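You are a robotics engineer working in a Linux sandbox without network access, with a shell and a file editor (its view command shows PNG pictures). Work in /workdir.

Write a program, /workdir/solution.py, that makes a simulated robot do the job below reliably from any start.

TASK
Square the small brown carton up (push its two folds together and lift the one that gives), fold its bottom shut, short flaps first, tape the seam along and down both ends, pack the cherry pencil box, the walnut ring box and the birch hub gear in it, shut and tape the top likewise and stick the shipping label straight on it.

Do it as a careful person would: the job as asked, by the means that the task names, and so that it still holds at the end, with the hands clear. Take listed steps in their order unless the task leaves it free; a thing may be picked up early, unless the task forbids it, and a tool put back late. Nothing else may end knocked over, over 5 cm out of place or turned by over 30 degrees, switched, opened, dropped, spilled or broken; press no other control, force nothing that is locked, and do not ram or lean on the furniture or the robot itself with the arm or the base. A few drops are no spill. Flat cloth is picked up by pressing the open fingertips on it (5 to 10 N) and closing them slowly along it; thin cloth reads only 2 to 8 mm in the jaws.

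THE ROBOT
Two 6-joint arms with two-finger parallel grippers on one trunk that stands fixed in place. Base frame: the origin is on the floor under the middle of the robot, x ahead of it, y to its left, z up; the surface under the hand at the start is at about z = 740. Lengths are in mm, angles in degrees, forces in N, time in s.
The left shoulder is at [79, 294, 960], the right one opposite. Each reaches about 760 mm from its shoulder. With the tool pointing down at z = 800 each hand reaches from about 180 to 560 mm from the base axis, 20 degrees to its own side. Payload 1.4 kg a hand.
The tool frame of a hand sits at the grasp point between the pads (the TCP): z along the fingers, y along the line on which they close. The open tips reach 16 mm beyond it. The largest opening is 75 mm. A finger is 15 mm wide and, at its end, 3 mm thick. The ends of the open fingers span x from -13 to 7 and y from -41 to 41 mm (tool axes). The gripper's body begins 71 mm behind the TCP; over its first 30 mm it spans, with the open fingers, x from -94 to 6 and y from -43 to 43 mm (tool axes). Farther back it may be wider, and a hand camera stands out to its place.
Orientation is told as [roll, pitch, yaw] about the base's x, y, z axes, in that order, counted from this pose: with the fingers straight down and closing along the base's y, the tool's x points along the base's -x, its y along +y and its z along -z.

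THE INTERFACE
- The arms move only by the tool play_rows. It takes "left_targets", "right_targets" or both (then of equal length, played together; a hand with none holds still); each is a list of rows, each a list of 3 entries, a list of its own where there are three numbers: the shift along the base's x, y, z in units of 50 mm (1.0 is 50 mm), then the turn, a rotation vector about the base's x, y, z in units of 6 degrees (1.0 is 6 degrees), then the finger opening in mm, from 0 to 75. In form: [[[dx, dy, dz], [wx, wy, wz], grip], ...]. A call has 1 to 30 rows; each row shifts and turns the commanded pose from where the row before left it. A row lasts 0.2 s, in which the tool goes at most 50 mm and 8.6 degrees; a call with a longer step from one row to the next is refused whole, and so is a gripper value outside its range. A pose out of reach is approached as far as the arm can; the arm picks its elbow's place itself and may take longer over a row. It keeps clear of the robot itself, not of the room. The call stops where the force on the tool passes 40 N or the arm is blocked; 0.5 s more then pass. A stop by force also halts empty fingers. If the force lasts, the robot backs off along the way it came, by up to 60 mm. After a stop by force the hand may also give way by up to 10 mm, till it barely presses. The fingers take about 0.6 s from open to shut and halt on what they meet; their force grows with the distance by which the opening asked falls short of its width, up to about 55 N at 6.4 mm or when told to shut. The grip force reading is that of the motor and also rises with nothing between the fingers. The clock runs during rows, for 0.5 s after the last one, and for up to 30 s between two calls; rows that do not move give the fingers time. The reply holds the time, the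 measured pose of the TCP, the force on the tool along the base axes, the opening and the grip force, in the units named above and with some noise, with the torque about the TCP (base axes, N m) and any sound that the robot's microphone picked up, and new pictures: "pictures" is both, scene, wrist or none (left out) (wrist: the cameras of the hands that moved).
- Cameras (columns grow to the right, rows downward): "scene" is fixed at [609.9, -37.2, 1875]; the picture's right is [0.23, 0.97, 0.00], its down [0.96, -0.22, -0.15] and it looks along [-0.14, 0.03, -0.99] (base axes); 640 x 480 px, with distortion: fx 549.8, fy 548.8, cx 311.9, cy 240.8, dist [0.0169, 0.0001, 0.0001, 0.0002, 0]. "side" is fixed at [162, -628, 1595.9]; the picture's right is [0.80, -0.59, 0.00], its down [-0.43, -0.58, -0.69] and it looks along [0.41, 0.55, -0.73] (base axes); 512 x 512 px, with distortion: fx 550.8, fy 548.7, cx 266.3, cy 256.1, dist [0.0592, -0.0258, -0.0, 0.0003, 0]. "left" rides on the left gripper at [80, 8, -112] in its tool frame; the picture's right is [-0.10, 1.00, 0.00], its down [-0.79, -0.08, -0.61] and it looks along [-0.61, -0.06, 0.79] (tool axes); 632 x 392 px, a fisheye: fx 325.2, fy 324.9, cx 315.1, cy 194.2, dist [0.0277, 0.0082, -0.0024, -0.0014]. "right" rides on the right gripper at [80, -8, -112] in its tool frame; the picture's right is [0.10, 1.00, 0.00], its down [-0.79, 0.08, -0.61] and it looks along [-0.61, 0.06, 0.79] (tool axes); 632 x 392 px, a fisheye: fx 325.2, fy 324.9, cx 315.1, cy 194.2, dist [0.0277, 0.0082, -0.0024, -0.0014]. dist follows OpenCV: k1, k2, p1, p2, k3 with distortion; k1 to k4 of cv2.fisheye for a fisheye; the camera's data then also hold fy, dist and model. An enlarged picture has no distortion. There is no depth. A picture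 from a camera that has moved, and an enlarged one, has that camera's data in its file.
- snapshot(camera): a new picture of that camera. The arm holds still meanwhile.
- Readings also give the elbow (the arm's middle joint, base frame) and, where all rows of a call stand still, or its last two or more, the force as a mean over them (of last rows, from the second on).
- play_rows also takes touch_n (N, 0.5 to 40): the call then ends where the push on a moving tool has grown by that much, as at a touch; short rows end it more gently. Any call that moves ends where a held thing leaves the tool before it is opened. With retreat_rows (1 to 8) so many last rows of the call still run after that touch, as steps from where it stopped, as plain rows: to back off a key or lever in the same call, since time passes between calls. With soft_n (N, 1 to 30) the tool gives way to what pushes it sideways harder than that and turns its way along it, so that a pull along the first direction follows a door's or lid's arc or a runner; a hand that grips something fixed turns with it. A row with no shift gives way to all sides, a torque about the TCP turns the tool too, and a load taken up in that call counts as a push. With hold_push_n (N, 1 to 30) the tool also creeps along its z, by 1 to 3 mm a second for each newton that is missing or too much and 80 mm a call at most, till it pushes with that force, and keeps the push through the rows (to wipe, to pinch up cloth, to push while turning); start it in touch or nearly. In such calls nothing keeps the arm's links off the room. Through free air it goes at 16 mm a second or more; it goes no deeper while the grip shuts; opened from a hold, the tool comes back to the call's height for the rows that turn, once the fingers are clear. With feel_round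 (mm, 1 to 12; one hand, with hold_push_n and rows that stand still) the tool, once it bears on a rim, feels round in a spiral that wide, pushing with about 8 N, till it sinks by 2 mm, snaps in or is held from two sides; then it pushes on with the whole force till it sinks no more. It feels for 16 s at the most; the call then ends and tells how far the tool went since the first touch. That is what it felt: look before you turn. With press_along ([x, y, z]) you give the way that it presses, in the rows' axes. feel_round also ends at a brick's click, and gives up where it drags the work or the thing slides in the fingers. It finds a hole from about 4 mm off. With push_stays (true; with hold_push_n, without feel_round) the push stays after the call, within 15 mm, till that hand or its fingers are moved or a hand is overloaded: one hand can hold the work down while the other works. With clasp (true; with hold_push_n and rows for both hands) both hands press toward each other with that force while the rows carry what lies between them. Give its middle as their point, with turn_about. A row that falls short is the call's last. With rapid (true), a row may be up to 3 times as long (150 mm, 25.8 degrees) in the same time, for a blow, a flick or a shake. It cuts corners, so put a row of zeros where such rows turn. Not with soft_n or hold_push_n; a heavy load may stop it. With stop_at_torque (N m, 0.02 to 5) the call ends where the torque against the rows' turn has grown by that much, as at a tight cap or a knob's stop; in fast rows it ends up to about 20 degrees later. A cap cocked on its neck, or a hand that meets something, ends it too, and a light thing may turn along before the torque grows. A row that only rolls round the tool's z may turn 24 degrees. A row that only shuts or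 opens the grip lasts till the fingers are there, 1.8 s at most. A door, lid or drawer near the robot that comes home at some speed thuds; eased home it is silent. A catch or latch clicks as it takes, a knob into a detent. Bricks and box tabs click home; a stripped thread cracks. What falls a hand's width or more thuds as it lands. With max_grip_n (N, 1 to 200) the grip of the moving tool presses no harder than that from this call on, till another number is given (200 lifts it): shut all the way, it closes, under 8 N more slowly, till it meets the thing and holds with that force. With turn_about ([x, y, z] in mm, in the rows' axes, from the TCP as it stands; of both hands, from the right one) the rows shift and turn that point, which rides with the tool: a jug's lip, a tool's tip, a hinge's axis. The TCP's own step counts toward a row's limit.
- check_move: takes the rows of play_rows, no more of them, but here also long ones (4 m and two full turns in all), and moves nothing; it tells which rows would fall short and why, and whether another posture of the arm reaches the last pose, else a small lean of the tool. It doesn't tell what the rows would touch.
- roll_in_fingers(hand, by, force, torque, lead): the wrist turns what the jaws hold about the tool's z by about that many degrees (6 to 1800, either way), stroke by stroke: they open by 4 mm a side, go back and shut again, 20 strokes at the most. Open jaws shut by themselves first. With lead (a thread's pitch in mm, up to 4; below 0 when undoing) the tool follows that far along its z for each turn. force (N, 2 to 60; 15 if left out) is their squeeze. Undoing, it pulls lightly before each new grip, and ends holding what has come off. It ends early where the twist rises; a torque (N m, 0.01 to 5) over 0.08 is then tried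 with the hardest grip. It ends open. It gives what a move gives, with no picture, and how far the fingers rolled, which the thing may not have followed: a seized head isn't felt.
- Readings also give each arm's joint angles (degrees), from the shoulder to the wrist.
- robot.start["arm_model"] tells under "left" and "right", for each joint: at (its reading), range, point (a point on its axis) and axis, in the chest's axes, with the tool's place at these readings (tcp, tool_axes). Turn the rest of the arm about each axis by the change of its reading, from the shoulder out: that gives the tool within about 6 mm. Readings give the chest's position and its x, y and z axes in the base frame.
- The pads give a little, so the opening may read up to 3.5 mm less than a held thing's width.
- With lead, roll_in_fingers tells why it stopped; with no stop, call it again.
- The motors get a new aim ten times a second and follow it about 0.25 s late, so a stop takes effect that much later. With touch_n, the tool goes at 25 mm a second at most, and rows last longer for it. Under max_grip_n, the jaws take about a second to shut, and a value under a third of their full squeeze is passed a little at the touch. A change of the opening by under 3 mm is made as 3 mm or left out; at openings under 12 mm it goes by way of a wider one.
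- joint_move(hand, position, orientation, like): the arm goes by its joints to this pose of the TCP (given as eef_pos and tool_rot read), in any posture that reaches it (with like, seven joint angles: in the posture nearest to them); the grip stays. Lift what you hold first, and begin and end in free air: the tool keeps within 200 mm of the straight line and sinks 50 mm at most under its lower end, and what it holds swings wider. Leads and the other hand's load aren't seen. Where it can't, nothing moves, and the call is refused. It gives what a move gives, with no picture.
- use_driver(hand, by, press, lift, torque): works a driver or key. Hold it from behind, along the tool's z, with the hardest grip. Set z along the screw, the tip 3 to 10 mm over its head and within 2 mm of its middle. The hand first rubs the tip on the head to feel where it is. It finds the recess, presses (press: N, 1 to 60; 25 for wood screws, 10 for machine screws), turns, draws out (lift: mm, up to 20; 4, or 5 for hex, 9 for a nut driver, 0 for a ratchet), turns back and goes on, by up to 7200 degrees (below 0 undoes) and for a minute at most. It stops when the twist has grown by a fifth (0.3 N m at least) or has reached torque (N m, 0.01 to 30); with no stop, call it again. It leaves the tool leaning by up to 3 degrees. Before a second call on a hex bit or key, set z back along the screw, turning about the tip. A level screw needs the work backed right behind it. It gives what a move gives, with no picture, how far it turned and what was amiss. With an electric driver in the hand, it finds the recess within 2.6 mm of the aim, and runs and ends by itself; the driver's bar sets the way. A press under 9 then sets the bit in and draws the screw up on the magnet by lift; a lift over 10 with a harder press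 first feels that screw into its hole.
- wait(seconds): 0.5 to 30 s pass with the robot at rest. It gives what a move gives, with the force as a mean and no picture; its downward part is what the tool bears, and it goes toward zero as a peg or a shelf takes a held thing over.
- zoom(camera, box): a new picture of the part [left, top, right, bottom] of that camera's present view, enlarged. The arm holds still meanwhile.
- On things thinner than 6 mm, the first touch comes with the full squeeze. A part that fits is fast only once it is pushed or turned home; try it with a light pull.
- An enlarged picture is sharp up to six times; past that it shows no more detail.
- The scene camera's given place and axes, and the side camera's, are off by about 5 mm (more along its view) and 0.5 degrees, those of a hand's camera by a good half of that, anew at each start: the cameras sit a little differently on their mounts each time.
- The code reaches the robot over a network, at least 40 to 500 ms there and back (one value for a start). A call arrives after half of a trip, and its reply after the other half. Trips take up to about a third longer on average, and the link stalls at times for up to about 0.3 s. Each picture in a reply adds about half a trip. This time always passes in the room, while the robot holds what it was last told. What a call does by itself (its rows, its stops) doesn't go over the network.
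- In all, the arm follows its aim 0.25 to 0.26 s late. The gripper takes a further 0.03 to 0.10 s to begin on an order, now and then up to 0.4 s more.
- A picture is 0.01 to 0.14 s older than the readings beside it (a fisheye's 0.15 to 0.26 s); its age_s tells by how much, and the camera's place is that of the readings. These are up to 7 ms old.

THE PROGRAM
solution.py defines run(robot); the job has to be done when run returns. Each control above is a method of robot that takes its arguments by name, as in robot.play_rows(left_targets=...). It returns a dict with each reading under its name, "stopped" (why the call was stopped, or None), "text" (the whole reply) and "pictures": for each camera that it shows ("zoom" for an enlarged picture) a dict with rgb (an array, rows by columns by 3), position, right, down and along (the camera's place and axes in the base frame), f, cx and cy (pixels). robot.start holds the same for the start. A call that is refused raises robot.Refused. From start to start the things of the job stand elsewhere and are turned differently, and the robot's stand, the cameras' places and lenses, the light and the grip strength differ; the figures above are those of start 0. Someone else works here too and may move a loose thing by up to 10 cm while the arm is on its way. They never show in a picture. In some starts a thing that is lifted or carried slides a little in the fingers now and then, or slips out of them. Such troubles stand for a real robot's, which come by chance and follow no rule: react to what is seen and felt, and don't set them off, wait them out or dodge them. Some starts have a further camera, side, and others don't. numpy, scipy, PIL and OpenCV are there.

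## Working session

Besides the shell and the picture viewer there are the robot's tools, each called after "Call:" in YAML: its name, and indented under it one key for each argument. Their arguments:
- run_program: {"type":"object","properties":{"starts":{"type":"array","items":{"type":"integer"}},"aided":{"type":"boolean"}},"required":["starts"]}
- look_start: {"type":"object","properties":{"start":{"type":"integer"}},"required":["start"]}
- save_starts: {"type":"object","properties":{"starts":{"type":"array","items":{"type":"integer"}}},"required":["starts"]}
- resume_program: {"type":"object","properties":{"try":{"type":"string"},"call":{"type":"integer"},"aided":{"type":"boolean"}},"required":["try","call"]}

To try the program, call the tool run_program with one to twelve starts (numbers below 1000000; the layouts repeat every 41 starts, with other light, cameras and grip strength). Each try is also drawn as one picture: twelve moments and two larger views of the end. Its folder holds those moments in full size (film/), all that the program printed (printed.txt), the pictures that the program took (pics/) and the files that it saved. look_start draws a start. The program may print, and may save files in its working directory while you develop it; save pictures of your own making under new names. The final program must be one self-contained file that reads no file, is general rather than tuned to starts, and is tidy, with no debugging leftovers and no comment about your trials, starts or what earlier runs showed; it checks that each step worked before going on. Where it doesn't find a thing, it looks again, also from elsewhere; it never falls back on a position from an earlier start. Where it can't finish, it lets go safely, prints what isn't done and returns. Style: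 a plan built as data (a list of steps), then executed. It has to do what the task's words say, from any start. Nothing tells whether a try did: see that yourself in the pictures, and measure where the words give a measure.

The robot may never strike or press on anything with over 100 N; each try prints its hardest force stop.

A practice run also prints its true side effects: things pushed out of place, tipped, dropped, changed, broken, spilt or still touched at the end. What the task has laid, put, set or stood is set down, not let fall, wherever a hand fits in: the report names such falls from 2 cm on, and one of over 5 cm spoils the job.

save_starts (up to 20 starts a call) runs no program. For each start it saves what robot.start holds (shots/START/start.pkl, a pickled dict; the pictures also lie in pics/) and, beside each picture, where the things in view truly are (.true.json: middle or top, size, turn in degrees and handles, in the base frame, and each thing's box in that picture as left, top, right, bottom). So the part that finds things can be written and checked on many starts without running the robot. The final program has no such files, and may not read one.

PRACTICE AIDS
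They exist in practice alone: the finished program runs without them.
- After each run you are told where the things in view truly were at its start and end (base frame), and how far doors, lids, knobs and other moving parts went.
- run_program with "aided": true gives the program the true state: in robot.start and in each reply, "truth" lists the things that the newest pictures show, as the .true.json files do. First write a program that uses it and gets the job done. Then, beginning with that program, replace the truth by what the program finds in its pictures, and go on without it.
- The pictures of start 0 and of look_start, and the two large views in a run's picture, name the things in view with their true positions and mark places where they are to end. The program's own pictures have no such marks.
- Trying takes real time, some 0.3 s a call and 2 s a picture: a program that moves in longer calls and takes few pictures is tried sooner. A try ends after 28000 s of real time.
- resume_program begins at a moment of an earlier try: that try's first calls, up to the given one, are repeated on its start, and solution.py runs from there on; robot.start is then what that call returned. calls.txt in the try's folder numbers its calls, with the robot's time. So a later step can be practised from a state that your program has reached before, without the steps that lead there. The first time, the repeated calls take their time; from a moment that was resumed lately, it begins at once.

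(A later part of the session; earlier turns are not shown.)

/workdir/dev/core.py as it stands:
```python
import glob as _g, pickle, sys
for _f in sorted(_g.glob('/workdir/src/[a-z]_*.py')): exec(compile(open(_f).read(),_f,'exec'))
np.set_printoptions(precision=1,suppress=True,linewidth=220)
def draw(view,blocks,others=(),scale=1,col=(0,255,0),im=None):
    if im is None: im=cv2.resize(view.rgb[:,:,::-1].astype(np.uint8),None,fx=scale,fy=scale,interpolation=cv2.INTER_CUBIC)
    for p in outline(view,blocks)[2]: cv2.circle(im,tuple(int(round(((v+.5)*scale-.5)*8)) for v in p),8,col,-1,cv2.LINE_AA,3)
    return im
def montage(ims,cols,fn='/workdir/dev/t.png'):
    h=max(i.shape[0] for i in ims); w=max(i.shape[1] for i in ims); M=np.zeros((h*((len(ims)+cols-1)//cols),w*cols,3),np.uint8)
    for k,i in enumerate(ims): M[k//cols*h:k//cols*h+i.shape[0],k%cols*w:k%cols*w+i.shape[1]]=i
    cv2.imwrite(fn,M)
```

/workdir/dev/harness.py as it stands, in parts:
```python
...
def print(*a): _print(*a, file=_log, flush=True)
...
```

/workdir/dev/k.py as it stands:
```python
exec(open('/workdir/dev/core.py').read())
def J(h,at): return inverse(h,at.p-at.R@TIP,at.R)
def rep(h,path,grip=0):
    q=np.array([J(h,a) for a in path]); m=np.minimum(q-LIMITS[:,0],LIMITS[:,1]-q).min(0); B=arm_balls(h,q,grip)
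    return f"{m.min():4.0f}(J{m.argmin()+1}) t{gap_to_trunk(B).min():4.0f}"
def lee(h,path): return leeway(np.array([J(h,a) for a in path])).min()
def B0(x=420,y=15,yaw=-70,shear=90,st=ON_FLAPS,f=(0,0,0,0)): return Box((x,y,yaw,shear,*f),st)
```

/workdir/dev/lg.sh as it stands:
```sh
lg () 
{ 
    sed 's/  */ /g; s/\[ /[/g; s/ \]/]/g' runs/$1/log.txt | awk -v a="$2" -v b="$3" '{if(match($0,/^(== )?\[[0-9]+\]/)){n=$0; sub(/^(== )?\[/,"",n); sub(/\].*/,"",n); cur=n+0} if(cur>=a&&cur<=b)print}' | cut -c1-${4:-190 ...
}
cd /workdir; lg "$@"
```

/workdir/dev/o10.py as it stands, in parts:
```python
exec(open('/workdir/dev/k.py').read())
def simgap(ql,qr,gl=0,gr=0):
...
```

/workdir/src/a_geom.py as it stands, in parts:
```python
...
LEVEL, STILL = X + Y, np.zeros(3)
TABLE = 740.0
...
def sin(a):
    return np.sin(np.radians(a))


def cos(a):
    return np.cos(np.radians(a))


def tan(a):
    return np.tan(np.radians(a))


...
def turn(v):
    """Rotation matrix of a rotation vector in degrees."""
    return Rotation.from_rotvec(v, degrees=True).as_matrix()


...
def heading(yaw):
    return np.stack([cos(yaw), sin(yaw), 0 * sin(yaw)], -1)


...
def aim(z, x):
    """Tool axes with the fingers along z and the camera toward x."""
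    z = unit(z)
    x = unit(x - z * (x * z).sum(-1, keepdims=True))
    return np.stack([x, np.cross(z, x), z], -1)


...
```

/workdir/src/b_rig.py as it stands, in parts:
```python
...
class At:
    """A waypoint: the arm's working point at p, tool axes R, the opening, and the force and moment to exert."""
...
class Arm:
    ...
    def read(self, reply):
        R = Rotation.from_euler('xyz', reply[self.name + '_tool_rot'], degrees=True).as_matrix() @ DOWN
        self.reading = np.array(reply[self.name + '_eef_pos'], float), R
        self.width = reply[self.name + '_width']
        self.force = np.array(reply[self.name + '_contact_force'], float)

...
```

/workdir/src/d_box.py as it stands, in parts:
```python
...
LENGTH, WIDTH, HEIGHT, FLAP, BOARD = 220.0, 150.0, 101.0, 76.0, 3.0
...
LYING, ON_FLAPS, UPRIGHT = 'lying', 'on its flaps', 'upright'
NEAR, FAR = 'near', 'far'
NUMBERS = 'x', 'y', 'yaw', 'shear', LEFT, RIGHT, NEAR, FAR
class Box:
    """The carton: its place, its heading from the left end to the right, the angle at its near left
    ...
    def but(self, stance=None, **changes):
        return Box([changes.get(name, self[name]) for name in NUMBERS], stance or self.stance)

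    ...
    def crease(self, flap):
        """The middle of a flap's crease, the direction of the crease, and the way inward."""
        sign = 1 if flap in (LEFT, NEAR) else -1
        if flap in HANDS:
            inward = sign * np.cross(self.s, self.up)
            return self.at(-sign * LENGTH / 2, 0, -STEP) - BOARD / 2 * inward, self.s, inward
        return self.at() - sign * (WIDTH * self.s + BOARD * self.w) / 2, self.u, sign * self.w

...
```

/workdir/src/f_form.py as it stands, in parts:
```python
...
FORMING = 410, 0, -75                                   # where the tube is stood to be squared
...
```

```bash
cd /workdir && bash dev/lg.sh 081_start22 70 135 200 | head -70; bash dev/lg.sh 081_start36 90 140 200 | head -40
```

```text
== [70] 5 open the flat carton t=136.3
[76] fit True [439.8 -23.5 -90.1 2. 0. 0. 0. 0.] d=[0. 0.7 -0. 0.] cnt=[[232, 195], [101, 95], [101, 96]] |s|=2.3 err [-5.1 -0.5 -0.5] -0.1 tips [1. 1.6 0.4] [-0.2 -2.8 -0.5]
 C [445.0, 52.0, 742.0] yaw -90.0 tilt 0 bbf=0 fbf=0 lbf=0 rbf=-0 btf=0 ltf=0 rtf=-0 bw=178 lw=2 rw=2
[81] fit True [439.3 -23.3 -90.1 2. 0. 0. 0. 0.] d=[-0.5 0.1 0. 0.] cnt=[[205, 185], [89, 85], [74, 67]] |s|=1.7 err [-5.6 -0.4 -0.5] -0.1 tips [0.2 0.1 -0.4] [0.1 -0.2 0.3]
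 C [445.0, 52.0, 742.0] yaw -90.0 tilt 0 bbf=0 fbf=0 lbf=0 rbf=-0 btf=0 ltf=0 rtf=-0 bw=178 lw=2 rw=2
touch left 6.050254734500072
touch right -2.4990913222607105
[87] pushed t=159.7
 l p=[438.8 173.8 737.] e=[0.1 -2.1 -0.1] er=[-0.2 0. -0.4] F=[1. 8.4 21.2] w=0.0 q=[9 46 99 32 68 9]
 r p=[442.4 -202.2 746.] e=[3.4 1.2 2.] er=[0.4 -0.4 0.] F=[4.5 -22.5 6.5] w=0.0 q=[14 49 86 44 90 14]
[89] up t=165.6
 l p=[438.7 173.8 737.] e=[-0. -2.1 -0.1] er=[-0.5 0. -0.4] F=[0.8 9.3 21.3] w=0.0 q=[9 46 99 32 68 9]
 r p=[438.2 -170.6 876.6] e=[-1. -102.4 4.1] er=[-20.6 -0.3 -0.1] F=[4.2 -19.2 8.] w=0.0 q=[24 44 67 62 75 25]
[96] fit True [438.2 -14.6 -91.1 2.4 0.1 -0.3 0.3 0.1] d=[-1.1 -8.1 -1. -23.6] cnt=[[229, 193], [104, 85], [120, 99]] |s|=3.3 err [-4.4 -0.7 -0.5] -0.1 tips [0.1 0. 0.] [1.5 0.4 -0.5]
 C [444.0, 61.0, 742.0] yaw -91.0 tilt 0 fbf=0 lbf=0 rbf=-0 btf=0 ftf=-0 ltf=0 rtf=-0 bw=178 lw=2 rw=2
Could not open the flat carton: the carton stayed flat.
[102] fit True [438.1 -14.8 -91.1 2.2 0.1 -0.3 0.3 0.1] d=[-0.1 -0.1 -0. -0.1] cnt=[[234, 198]] |s|=0.2 err [-4.5 -0.8 -0.5] -0.1 tips [-0.1 0. 0.] [-0. 0. -0.]
 C [444.0, 61.0, 742.0] yaw -91.0 tilt 0 bbf=0 fbf=0 lbf=0 rbf=-0 rtf=-0 bw=178 lw=2 rw=2
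[108] fit True [437.9 -14.7 -91.1 2.2 0.1 -0.3 0.3 0.1] d=[-0.1 0.1 -0. 0.] cnt=[[234, 198], [101, 97], [96, 92]] |s|=1.0 err [-4.6 -0.8 -0.5] -0.1 tips [0.1 -0.3 0.2] [1. -0.1 0.5]
 C [444.0, 61.0, 742.0] yaw -91.0 tilt 0 bbf=0 fbf=0 lbf=0 rbf=-0 btf=0 ltf=0 rtf=-0 bw=178 lw=2 rw=2
[113] fit True [437.9 -15.9 -91.2 2.2 0.1 -0.3 0.3 0.1] d=[-0. -1.2 -0.1 0.] cnt=[[204, 185], [91, 87], [75, 75]] |s|=1.7 err [-4.5 -2. -0.5] -0.2 tips [0.2 0.1 -0.2] [-0.1 0.3 -0.5]
 C [444.0, 61.0, 742.0] yaw -91.0 tilt 0 bbf=0 fbf=0 lbf=0 rbf=-0 btf=0 ltf=0 rtf=-0 bw=178 lw=2 rw=2
touch left 4.624788945444266
touch right -1.8571747999255876
[119] pushed t=210.8
 l p=[443.1 185.3 736.7] e=[0.8 0. -1.2] er=[0.6 -0.1 -0.2] F=[1.4 7. 21.9] w=0.0 q=[7 46 98 34 68 6]
 r p=[434. -191.1 744.7] e=[-0.1 4.8 0.7] er=[1.5 0.1 -0.2] F=[-1.2 -18. 1.5] w=0.0 q=[15 49 87 43 90 16]
[121] up t=216.5
 l p=[442.8 185.1 736.7] e=[0.6 -0.3 -1.2] er=[0.2 -0.1 -0.4] F=[-1.2 9. 22.5] w=0.0 q=[7 46 98 34 68 6]
 r p=[437. -57. 875.8] e=[-0. -0.3 3.4] er=[0. -0.3 0.1] F=[5.3 0.8 0.9] w=0.0 q=[25 44 67 61 76 28]
[128] fit True [438.4 6.4 -92.1 29.9 0.8 -0.2 0.4 -0.1] d=[0.1 1.4 -0.9 3.9] cnt=[[231, 211], [91, 57], [82, 73]] |s|=1.5 err [-4.2 -0.6 -0.5] -0.1 tips [-0.4 -0.2 -0.1] [0.2 0.1 0.]
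 C [445.0, 72.0, 742.0] yaw -92.0 tilt 0 fbf=0 lbf=0 rbf=-0 btf=0 ftf=0 ltf=0 rtf=-0 bw=151 lw=29 rw=29
== [128] 6 stand it bottom up t=None
[133] fit True [437.9 6.9 -92.1 30.7 1.4 0.4 -0. 0.3] d=[-0.5 0.4 -0.1 0.8] cnt=[[224, 203], [47, 47]] |s|=1.1 err [-4.6 -0.7 -0.5] -0.1 tips [0.5 -0.2 -0.6] [-0.1 0.1 0.]
 C [445.0, 72.0, 742.0] yaw -92.0 tilt 0 bbf=0 fbf=0 lbf=0 rbf=-0 btf=0 ltf=0 rtf=-0 bw=151 lw=29 rw=29
[93] pressed t=173.9
 l p=[426.6 -24. 750.4] e=[-3. 1.8 3.4] er=[0.6 0.4 -0.1] F=[-2.5 1.3 11.8] w=0.0 q=[42 47 91 18 90 0]
 r p=[450.3 -314.8 753.2] e=[-1.6 0.9 6.2] er=[-0.1 0.8 -0.] F=[0.7 -1.9 17.8] w=0.0 q=[-3 38 106 24 90 -1]
[94] slid t=177.0
 l p=[445. 27.7 749.2] e=[-1.1 -17.3 2.2] er=[-3.1 -0.2 -1.9] F=[2.4 -4.4 3.9] w=0.0 q=[34 44 96 21 90 0]
 r p=[433.4 -263.9 755.8] e=[9.5 -18.9 8.8] er=[-3.5 -2. -1.4] F=[3.9 -3.1 7.6] w=0.0 q=[8 37 109 27 90 -1]
[102] fit True [441.9 -112.5 -91.6 2. 0. 0. 0. 0.] d=[6.9 -12.5 -1.6 0.] cnt=[[234, 196], [36, 36], [59, 59]] |s|=1.8 err [-1. -0.6 -0.5] -0.6 tips [0.9 0.3 1.] [0. 1.6 0.6]
 C [445.0, -37.0, 742.0] yaw -91.0 tilt 0 bbf=0 rbf=0 btf=0 rtf=0 bw=178 rw=2
[108] fit True [442. -111.8 -91.6 2. 0. 0. 0. 0.] d=[0.1 0.7 0. 0.] cnt=[[234, 190], [98, 96], [102, 94]] |s|=3.0 err [-0.9 0.1 -0.5] -0.6 tips [-0.5 1.9 -1.5] [-0.6 -3.9 -1.1]
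 C [445.0, -37.0, 742.0] yaw -91.0 tilt 0 bbf=0 fbf=0 lbf=0 rbf=0 btf=0 ltf=0 rtf=0 bw=178 lw=2 rw=2
[113] fit True [441.9 -112. -91.6 2. 0. 0. 0. 0.] d=[-0.1 -0.2 -0. 0.] cnt=[[221, 187], [90, 86], [80, 73]] |s|=1.0 err [-0.9 -0.1 -0.5] -0.6 tips [0.2 0. -0.3] [-0.1 -0. -0.3]
 C [445.0, -37.0, 742.0] yaw -91.0 tilt 0 bbf=0 fbf=0 lbf=0 rbf=0 btf=0 ltf=0 rtf=0 bw=178 lw=2 rw=2
touch left 5.948070672627864
touch right -0.27921156469813013
[119] pushed t=209.7
 l p=[442.9 86.8 737.6] e=[0.5 0.6 0.4] er=[0. 0. 0.2] F=[2.2 8.1 23.3] w=0.0 q=[19 52 86 35 69 19]
 r p=[436.8 -287.8 743.] e=[-0. 4.1 -1.] er=[1.4 -0. -0.5] F=[1.4 -20.1 -1.4] w=0.0 q=[0 45 96 39 90 2]
[121] up t=215.1
 l p=[442.9 86.5 737.6] e=[0.6 0.3 0.4] er=[-0.3 0. 0.2] F=[1.9 8.5 23.9] w=0.0 q=[19 52 86 35 69 19]
 r p=[443.2 -155.7 880.8] e=[2.5 -0.4 8.4] er=[-0.5 -1. -0.] F=[4.6 -2.2 1.8] w=0.0 q=[12 35 83 58 74 14]
[128] fit True [441.4 -92.6 -92.3 29.7 0.7 0.3 0.2 0.1] d=[-1. 1.1 -0.7 3.7] cnt=[[223, 198], [98, 52], [82, 63]] |s|=1.9 err [-0.9 0.5 -0.5] -0.3 tips [-0.3 -0. -0.1] [0. 0.1 -0.2]
 C [445.0, -28.0, 742.0] yaw -92.0 tilt 0 bbf=0 fbf=0 lbf=0 rbf=0 btf=0 ltf=0 rtf=-0 bw=151 lw=29 rw=29
== [128] 6 stand it bottom up t=None
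[133] fit True [440.7 -92. -92.3 30.2 1.5 0.8 0.3 -0.3] d=[-0.7 0.5 0. 0.5] cnt=[[214, 193], [56, 56]] |s|=1.3 err [-1.6 0.8 -0.5] -0.3 tips [1.7 -0.1 1.4] [-0.2 0.3 -0.]
 C [445.0, -28.0, 742.0] yaw -92.0 tilt 0 bbf=0 fbf=0 lbf=0 rbf=0 btf=0 ltf=0 rtf=-0 bw=151 lw=29 rw=29
[136] pinch t=238.7
 l p=[343.2 -117.4 838.3] e=[2.7 -4.6 5.3] er=[-0.7 -1.1 -0.2] F=[1. -0.3 -1.7] w=2.5 q=[69 32 123 -29 115 -51]
 r p=[342. -343. 1062.7] e=[-1.4 0.6 0.9] er=[-0.1 -0.2 -0.] F=[1.7 0. 1.5] w=0.0 q=[-10 -25 110 55 90 0]
```

```bash
cd /workdir && cat > dev/o12.py <<'E'
exec(open('/workdir/dev/k.py').read())
def sw(box,angle,way,up=0,grip=None,back=0,pitch=0,lean=30,r=52,al=40):
    end=box.but(ON_FLAPS,**dict(zip(NUMBERS,FORMING)))
    u=heading(box.yaw+way*(end.yaw-box.yaw)); rim=turn(-angle*u)@np.cross(u,Z)
    hinge=(1-way)*(box.crease(FAR)[0]-al*box.u)+way*(end.crease(FAR)[0]-al*end.u)
    hinge[2]=TABLE+(HEIGHT+FLAP)*sin(angle)+(5+WIDTH*sin(box.shear))*cos(angle)+up
    inward=-turn(-pitch*u)@rim
    return At(hinge+r*rim-back*inward,aim(inward+tan(lean)*u,-u),grip,STILL)
for pitch,g,back,lean in ((38,55,25,30),(38,44,20,30),(45,44,20,30),(50,44,20,30),(45,44,20,40),(45,55,25,30)):
  o=[]
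  for x in (397,410,450):
    for y in (-95,15,65):
      b=Box((x,y,-90,30,0,0,0,0),LYING); P=[sw(b,0,0,50,g,back,pitch,lean),sw(b,0,0,-4,g,back,pitch,lean),sw(b,0,0,-2,g,-8,pitch,lean)]
      o.append(rep(LEFT,P,g)+'/'+rep(LEFT,[sw(b,0,0,15,0,-4,pitch,lean),sw(b,pitch,.1,25,lean=lean),sw(b,60,.6,25,lean=lean),sw(b,90,1,25,lean=lean)],3))
  print(pitch,g,back,lean,'|'.join(o).replace(' ',''))
b=Box((397,15,-90,30,0,0,0,0),LYING); print(b.crease(FAR)[0],sw(b,0,0,-4,55,25,38).p)
E
python3 dev/o12.py
```

```text
38 55 25 30 51(J3)t5/17(J4)t25|24(J3)t5/17(J4)t25|13(J3)t5/15(J3)t25|52(J3)t14/17(J4)t32|25(J3)t14/17(J4)t32|14(J3)t14/16(J3)t32|55(J3)t44/17(J4)t62|28(J3)t44/17(J4)t58|18(J3)t44/17(J4)t55
38 44 20 30 51(J3)t10/17(J4)t25|24(J3)t10/17(J4)t25|13(J3)t10/15(J3)t25|52(J3)t18/17(J4)t32|25(J3)t18/17(J4)t32|14(J3)t18/16(J3)t32|55(J3)t45/17(J4)t62|28(J3)t45/17(J4)t58|18(J3)t45/17(J4)t55
45 44 20 30 54(J3)t23/17(J4)t37|27(J3)t23/17(J4)t37|16(J3)t23/17(J4)t37|55(J3)t33/17(J4)t47|28(J3)t33/17(J4)t47|17(J3)t33/17(J4)t47|58(J3)t62/17(J4)t65|32(J3)t61/17(J4)t58|22(J3)t58/17(J4)t55
50 44 20 30 56(J3)t32/17(J4)t47|30(J3)t32/17(J4)t47|19(J3)t32/17(J4)t47|57(J3)t43/17(J4)t56|31(J3)t43/17(J4)t56|20(J3)t43/17(J4)t54|61(J3)t67/17(J4)t65|35(J3)t61/17(J4)t59|25(J3)t57/17(J4)t56
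45 44 20 40 44(J3)t24/36(J4)t37|19(J3)t24/21(J3)t37|9(J3)t24/11(J3)t37|45(J3)t33/36(J4)t47|20(J3)t33/22(J3)t47|10(J3)t33/13(J3)t47|49(J3)t62/36(J4)t63|25(J3)t60/28(J3)t57|16(J3)t57/19(J3)t54
45 55 25 30 54(J3)t17/17(J4)t37|27(J3)t17/17(J4)t37|16(J3)t17/17(J4)t37|55(J3)t28/17(J4)t47|28(J3)t28/17(J4)t47|17(J3)t28/17(J4)t47|58(J3)t61/17(J4)t65|32(J3)t60/17(J4)t58|22(J3)t57/17(J4)t55
[346.5 -50.  819.5] [274.8 -10.  831.4]
```

```bash
cd /workdir && bash dev/lg.sh 081_start18 43 130 150 | grep -v "^ C" | sed 's/ q=.*//; s/cnt=.*err/err/; s/ tips.*//' | head -48; bash dev/lg.sh 081_start7 90 230 150 | grep -v "^ C" | sed 's/ q=.*//; s/cnt=.*err/err/; s/ tips.*//' | grep -A2 -E "slid|fit" | grep -v "^--" | head -40
```

```text
[43] fit True [501.7 61.5 -55.1 2. 0. 0. 0. 0.] d=[-1. 2.1 -0.1 0.] err [-2.1 -
== [43] 4 move the goods out of the way t=102.5
== [43] 5 open the flat carton t=102.5
[47] pressed t=114.5
 l p=[453.5 205.8 751.] e=[-2.7 -0.6 4.] er=[0. 0.7 -0.3] F=[0. -0.3 11.2] w=0.0
 r p=[547. -82.5 755.5] e=[-0.2 1. 8.5] er=[0. -0. 0.1] F=[-4.1 -0.8 16.1] w=0.0
[48] slid t=119.0
 l p=[474.7 198.4 750.8] e=[-5.8 13.4 3.8] er=[2.3 1.4 1.2] F=[-4.1 3.6 11.] w=0.0
 r p=[422.9 -97. 757.1] e=[33.4 8. 10.1] er=[2.5 -6.6 -1.3] F=[5.9 0.6 4.9] w=0.0
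[56] fit True [452.5 36.4 -86. 2. 0. 0. 0. 0.] d=[17.5 -3.6 4. 0.] err [-2.8 -1.8 -0.5] 0.0
[60] pressed t=142.0
 l p=[444.9 180.9 752.6] e=[-2.5 -0.5 5.6] er=[0.3 0.6 -0.2] F=[-0.8 0.7 12.] w=0.0
 r p=[455.8 -109.5 754.2] e=[-1.8 -0.9 7.2] er=[-0.3 0.3 -0.] F=[-2.1 0.2 17.9] w=0.0
[61] slid t=144.1
 l p=[444.9 183.1 752.1] e=[4.8 -1.9 5.1] er=[-0.3 -0.8 -0.1] F=[4.4 -1.8 6.8] w=0.0
 r p=[452.2 -105.7 757.2] e=[22.3 -0.7 10.2] er=[0.7 -4.2 -1.] F=[6.1 -1.5 7.2] w=0.0
[69] fit True [449.7 36.8 -87.4 2. 0. 0. 0. 0.] d=[14.7 -3.2 2.6 0.] err [-2.7 -1.3 -0.5] -0.4
[73] pressed t=166.7
 l p=[444.5 181.3 753.4] e=[-1.9 -0.5 6.4] er=[0.2 0.6 -0.3] F=[-0.4 1.3 12.7] w=0.0
 r p=[451.6 -109.2 753.5] e=[-1.4 -1. 6.5] er=[-0.4 0.3 -0.1] F=[-1.8 -0.1 16.1] w=0.0
[74] slid t=168.7
 l p=[444.7 183.3 752.] e=[6.4 -1.7 5.] er=[-0.2 -1. -0.1] F=[3.1 -1.8 6.1] w=0.0
 r p=[449.6 -106.3 757.4] e=[17.9 -1.3 10.4] er=[0.8 -3. -1.1] F=[6.7 -0.6 7.8] w=0.0
[82] fit True [448.9 37.4 -89.2 2. 0. 0. 0. 0.] d=[13.9 -2.6 0.8 0.] err [-2.2 -1.6 -0.5] -0.2
[86] pressed t=190.8
 l p=[445.4 182. 753.] e=[-2.4 -0.5 6.] er=[0.2 0.6 -0.2] F=[0.4 0.6 13.2] w=0.0
 r p=[448.7 -108.1 753.8] e=[-1.2 -0.5 6.8] er=[-0.1 0.3 0.1] F=[-2.1 -0.6 18.5] w=0.0
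[87] slid t=192.8
 l p=[444.6 182.1 752.2] e=[8.5 -2.9 5.2] er=[-0.3 -1.4 -0.1] F=[5.7 -2.2 6.1] w=0.0
 r p=[446.7 -105. 757.1] e=[12.7 -0. 10.1] er=[0.4 -2.5 -0.8] F=[4.7 -0.3 7.6] w=0.0
[95] fit True [448.7 36.8 -91.4 2. 0. 0. 0. 0.] d=[13.7 -3.2 -1.4 0.] err [-2.4 -1.3 -0.5] -0.4
[99] pressed t=215.6
 l p=[447.8 182.6 752.8] e=[-2.8 0.8 5.8] er=[0.4 0.7 -0.2] F=[0. 0.5 12.7] w=0.0
 r p=[443.8 -108. 753.9] e=[-3.1 0.2 6.9] er=[-0.3 0.5 0.1] F=[-1.5 -0.6 17.4] w=0.0
[100] slid t=217.6
 l p=[446.3 182.4 752.1] e=[13.1 -2.6 5.1] er=[-0.7 -2.1 0.1] F=[5.4 0.1 5.8] w=0.0
 r p=[443.5 -107.6 756.8] e=[6.7 -2.6 9.8] er=[0.4 -0.8 -0.7] F=[5.1 -0.2 9.2] w=0.0
[108] fit True [448.2 38.8 -92. 2. 0. 0. 0. 0.] d=[13.2 -1.2 -2. 0.] err [-2.3 -1.2 -0.5] 0.0
[112] pressed t=241.0
 l p=[448.9 182.9 753.7] e=[-1.8 -0.9 6.7] er=[0.2 0.5 -0.2] F=[0.1 0.5 12.6] w=0.0
 r p=[442.9 -105.2 753.4] e=[-2.8 1. 6.4] er=[-0.2 0.5 0.1] F=[-2.1 -0.6 18.4] w=0.0
[113] slid t=243.0
 l p=[446.8 182.9 752.1] e=[14.3 -2.1 5.1] er=[-0.8 -2.4 0.3] F=[5.7 -2.1 4.5] w=0.0
 r p=[441.6 -102. 756.8] e=[4.1 3. 9.8] er=[0.5 -0.8 0.] F=[3.1 1.5 10.3] w=0.0
[121] fit True [447.3 39.1 -91.4 2. 0. 0. 0. 0.] d=[12.3 -0.9 -1.4 0.] err [-2.9 -2. -0.5] -0.4
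[125] pressed t=266.4
 l p=[447.6 184.3 753.8] e=[-1.5 0.2 6.8] er=[0.2 0.7 -0.1] F=[0. 1. 11.5] w=0.0
 r p=[444.6 -107.4 753.5] e=[-0.9 -1.5 6.5] er=[-0.1 0.3 -0.1] F=[-0.8 0.6 16.1] w=0.0
[193] slid t=303.5
 l p=[402.9 142.3 745.5] e=[-67.3 10.6 -1.5] er=[2.4 14.3 -1.3] F=[-11.4 1.1 18.6] w=0.0
 r p=[429.9 -49. 752.2] e=[30.1 2.7 5.2] er=[1.1 -5.6 -0.9] F=[7.8 2.1 4.] w=0.0
[201] fit True [439.6 31.3 -2.9 2. 0. 0. 0. 0.] d=[4.6 -8.7 14.2 0.] err [-2.2 2.1 -0.5] 0.1
[205] pressed t=325.9
 l p=[398.8 132.3 747.4] e=[-2.4 0.9 0.4] er=[0.3 0.9 0.3] F=[1.5 -2.1 4.9] w=0.0
[206] slid t=329.0
 l p=[419.4 151.1 746.1] e=[-39. 11. -0.9] er=[2.4 8.5 -0.] F=[-9.6 2.2 14.3] w=0.0
 r p=[416.1 -59.9 754.3] e=[34.5 0.2 7.3] er=[0.4 -6.8 -1.1] F=[8.1 1. 4.5] w=0.0
[214] fit True [432.8 31.8 -31.8 2. 0. 0. 0. 0.] d=[12.8 -8.2 13.1 0.] err [-1.9 2.4 -0.5] 0.2
[218] pressed t=351.2
 l p=[372.6 183.6 748.8] e=[-2. 0.4 1.8] er=[0.2 0.9 0.1] F=[0.8 -1.4 4.6] w=0.0
[219] slid t=355.1
 l p=[462.4 207.2 743.9] e=[-30.7 15.8 -3.1] er=[3. 6.6 0.2] F=[-7.1 2.1 12.] w=0.0
 r p=[398.9 -113.2 752.9] e=[22. -1.8 5.9] er=[-0.1 -4.4 -0.7] F=[5.6 0.1 5.9] w=0.0
[227] fit True [438.6 31.4 -71.2 2. 0. 0. 0. 0.] d=[3.6 -8.6 2.6 0.] err [-1.5 2.3 -0.5] -0.2
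```

```bash
cd /workdir && cat dev/fv.py; bash dev/lg.sh 081_start9 43 110 170 | head -30
```

```text
# view the pictures of a logged fit: fv.py run call [call..]
exec(open('/workdir/dev/core.py').read())
import os,re
src=open('/workdir/dev/harness.py').read(); exec(src[src.index('THINGS ='):src.index('class DevRig')])
def loadfit(run,n):
    for k in 'ft':
        fn=f'/workdir/runs/{run}/{k}{n:03d}.pkl'
        if os.path.exists(fn): break
    d=_dec(pickle.load(open(fn,'rb'))); vs=[]
    for v in d['views']:
        x=object.__new__(View); x.__dict__.update(v); x.rgb=x.rgb.astype(np.float32); vs.append(x)
    d['views']=vs; return d
ALL={t.name:t for t in (*ITEMS,LABEL,GUN,FLAT_CARTON)}
if __name__=='__main__':
    ims=[]
    for n in map(int,sys.argv[2:]):
        d=loadfit(sys.argv[1],n); blocks=d['box'].plates() if 'box' in d else ALL[d['thing']].model(d['place'])
        for v in d['views']:
            im=draw(v,blocks); im[v.hidden>0]=(im[v.hidden>0]*(1,1,.7)+(0,0,60)).astype(np.uint8); cv2.putText(im,str(n),(5,25),0,.8,(0,255,255),2); ims.append(cv2.resize(im,None,fx=.8,fy=.8,interpolation=cv2.INTER_AREA))
    montage(ims,min(3,len(ims)) if len(ims)!=4 else 2)
[43] fit True [340.1 -223.5 -106.7 2. 0. 0. 0. 0.] d=[-2.5 0.9 -0.3 0.] cnt=[[234, 188], [145, 128], [121, 113], [136, 115], [130, 130]] |s|=3.5 err [-4.4 -0.7 -0.5] 0.3 
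 C [366.0, -151.0, 742.0] yaw -107.0 tilt 0 bbf=0 fbf=0 rbf=-0 btf=0 ftf=0 rtf=-0 bw=178 lw=2 rw=2
== [43] 4 move the goods out of the way t=92.5
[47] ring box True [287.8 42.6 239.3] d=[4. -6.3 0.2] cnt=[[0, 0], [48, 48]] |s|=0.5 true [285.0, 51.0, 760.0] 59.0
[51] ring box True [287.5 43.9 239.3] d=[-0.3 1.3 0.] cnt=[[0, 0], [62, 62]] |s|=0.3 true [285.0, 51.0, 760.0] 59.0
[54] grip t=114.8
 l p=[287.7 40.7 760.2] e=[1.4 -1.2 0.8] er=[0. -0.3 0.1] F=[1.7 0.4 3.6] w=51.1 q=[45 28 120 27 71 -74]
[65] hub gear False [536.7 -80.6 363.2] d=[0. 0. 0.] cnt=[[2, 0], [7, 4]] |s|=0.2 true [540.0, -79.0, 754.0] 153.0
[69] hub gear True [535.3 -79.9 363.2] d=[-1.4 0.7 -0.] cnt=[[0, 0], [67, 61]] |s|=0.1 true [540.0, -79.0, 754.0] 153.0
[73] hub gear False [535.3 -79.9 363.2] d=[0. 0. 0.] cnt=[[0, 0], [10, 7]] |s|=0.0 true [540.0, -79.0, 754.0] 153.0
[77] hub gear True [535.2 -79.8 363.1] d=[-0.1 0. -0.1] cnt=[[0, 0], [67, 63]] |s|=0.0 true [540.0, -79.0, 754.0] 153.0
[81] hub gear False [535.2 -79.8 363.1] d=[0. 0. 0.] cnt=[[0, 0], [11, 8]] |s|=0.0 true [540.0, -79.0, 754.0] 153.0
[85] hub gear True [535.2 -79.9 363.2] d=[0. -0. 0.] cnt=[[0, 0], [67, 61]] |s|=0.0 true [540.0, -79.0, 754.0] 153.0
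[89] hub gear False [535.2 -79.9 363.2] d=[0. 0. 0.] cnt=[[0, 0], [11, 8]] |s|=0.1 true [540.0, -79.0, 754.0] 153.0
[93] hub gear True [535.2 -79.9 363.1] d=[0. -0. -0.] cnt=[[0, 0], [67, 62]] |s|=0.0 true [540.0, -79.0, 754.0] 153.0
[97] hub gear False [535.2 -79.9 363.1] d=[0. 0. 0.] cnt=[[0, 0], [9, 6]] |s|=0.0 true [540.0, -79.0, 754.0] 153.0
[101] hub gear True [535.2 -79.9 363.4] d=[-0. 0. 0.2] cnt=[[0, 0], [67, 63]] |s|=0.0 true [540.0, -79.0, 754.0] 153.0
[105] hub gear False [535.2 -79.9 363.4] d=[0. 0. 0.] cnt=[[0, 0], [10, 7]] |s|=0.1 true [540.0, -79.0, 754.0] 153.0
[109] hub gear True [535.3 -79.9 363.4] d=[0. -0. 0.] cnt=[[0, 0], [67, 62]] |s|=0.0 true [540.0, -79.0, 754.0] 153.0
Could not move the goods out of the way: the hub gear could not be taken.
```

```bash
cd /workdir && python3 dev/fv.py 081_start9 47 65 69
```

```text
(no output)
```

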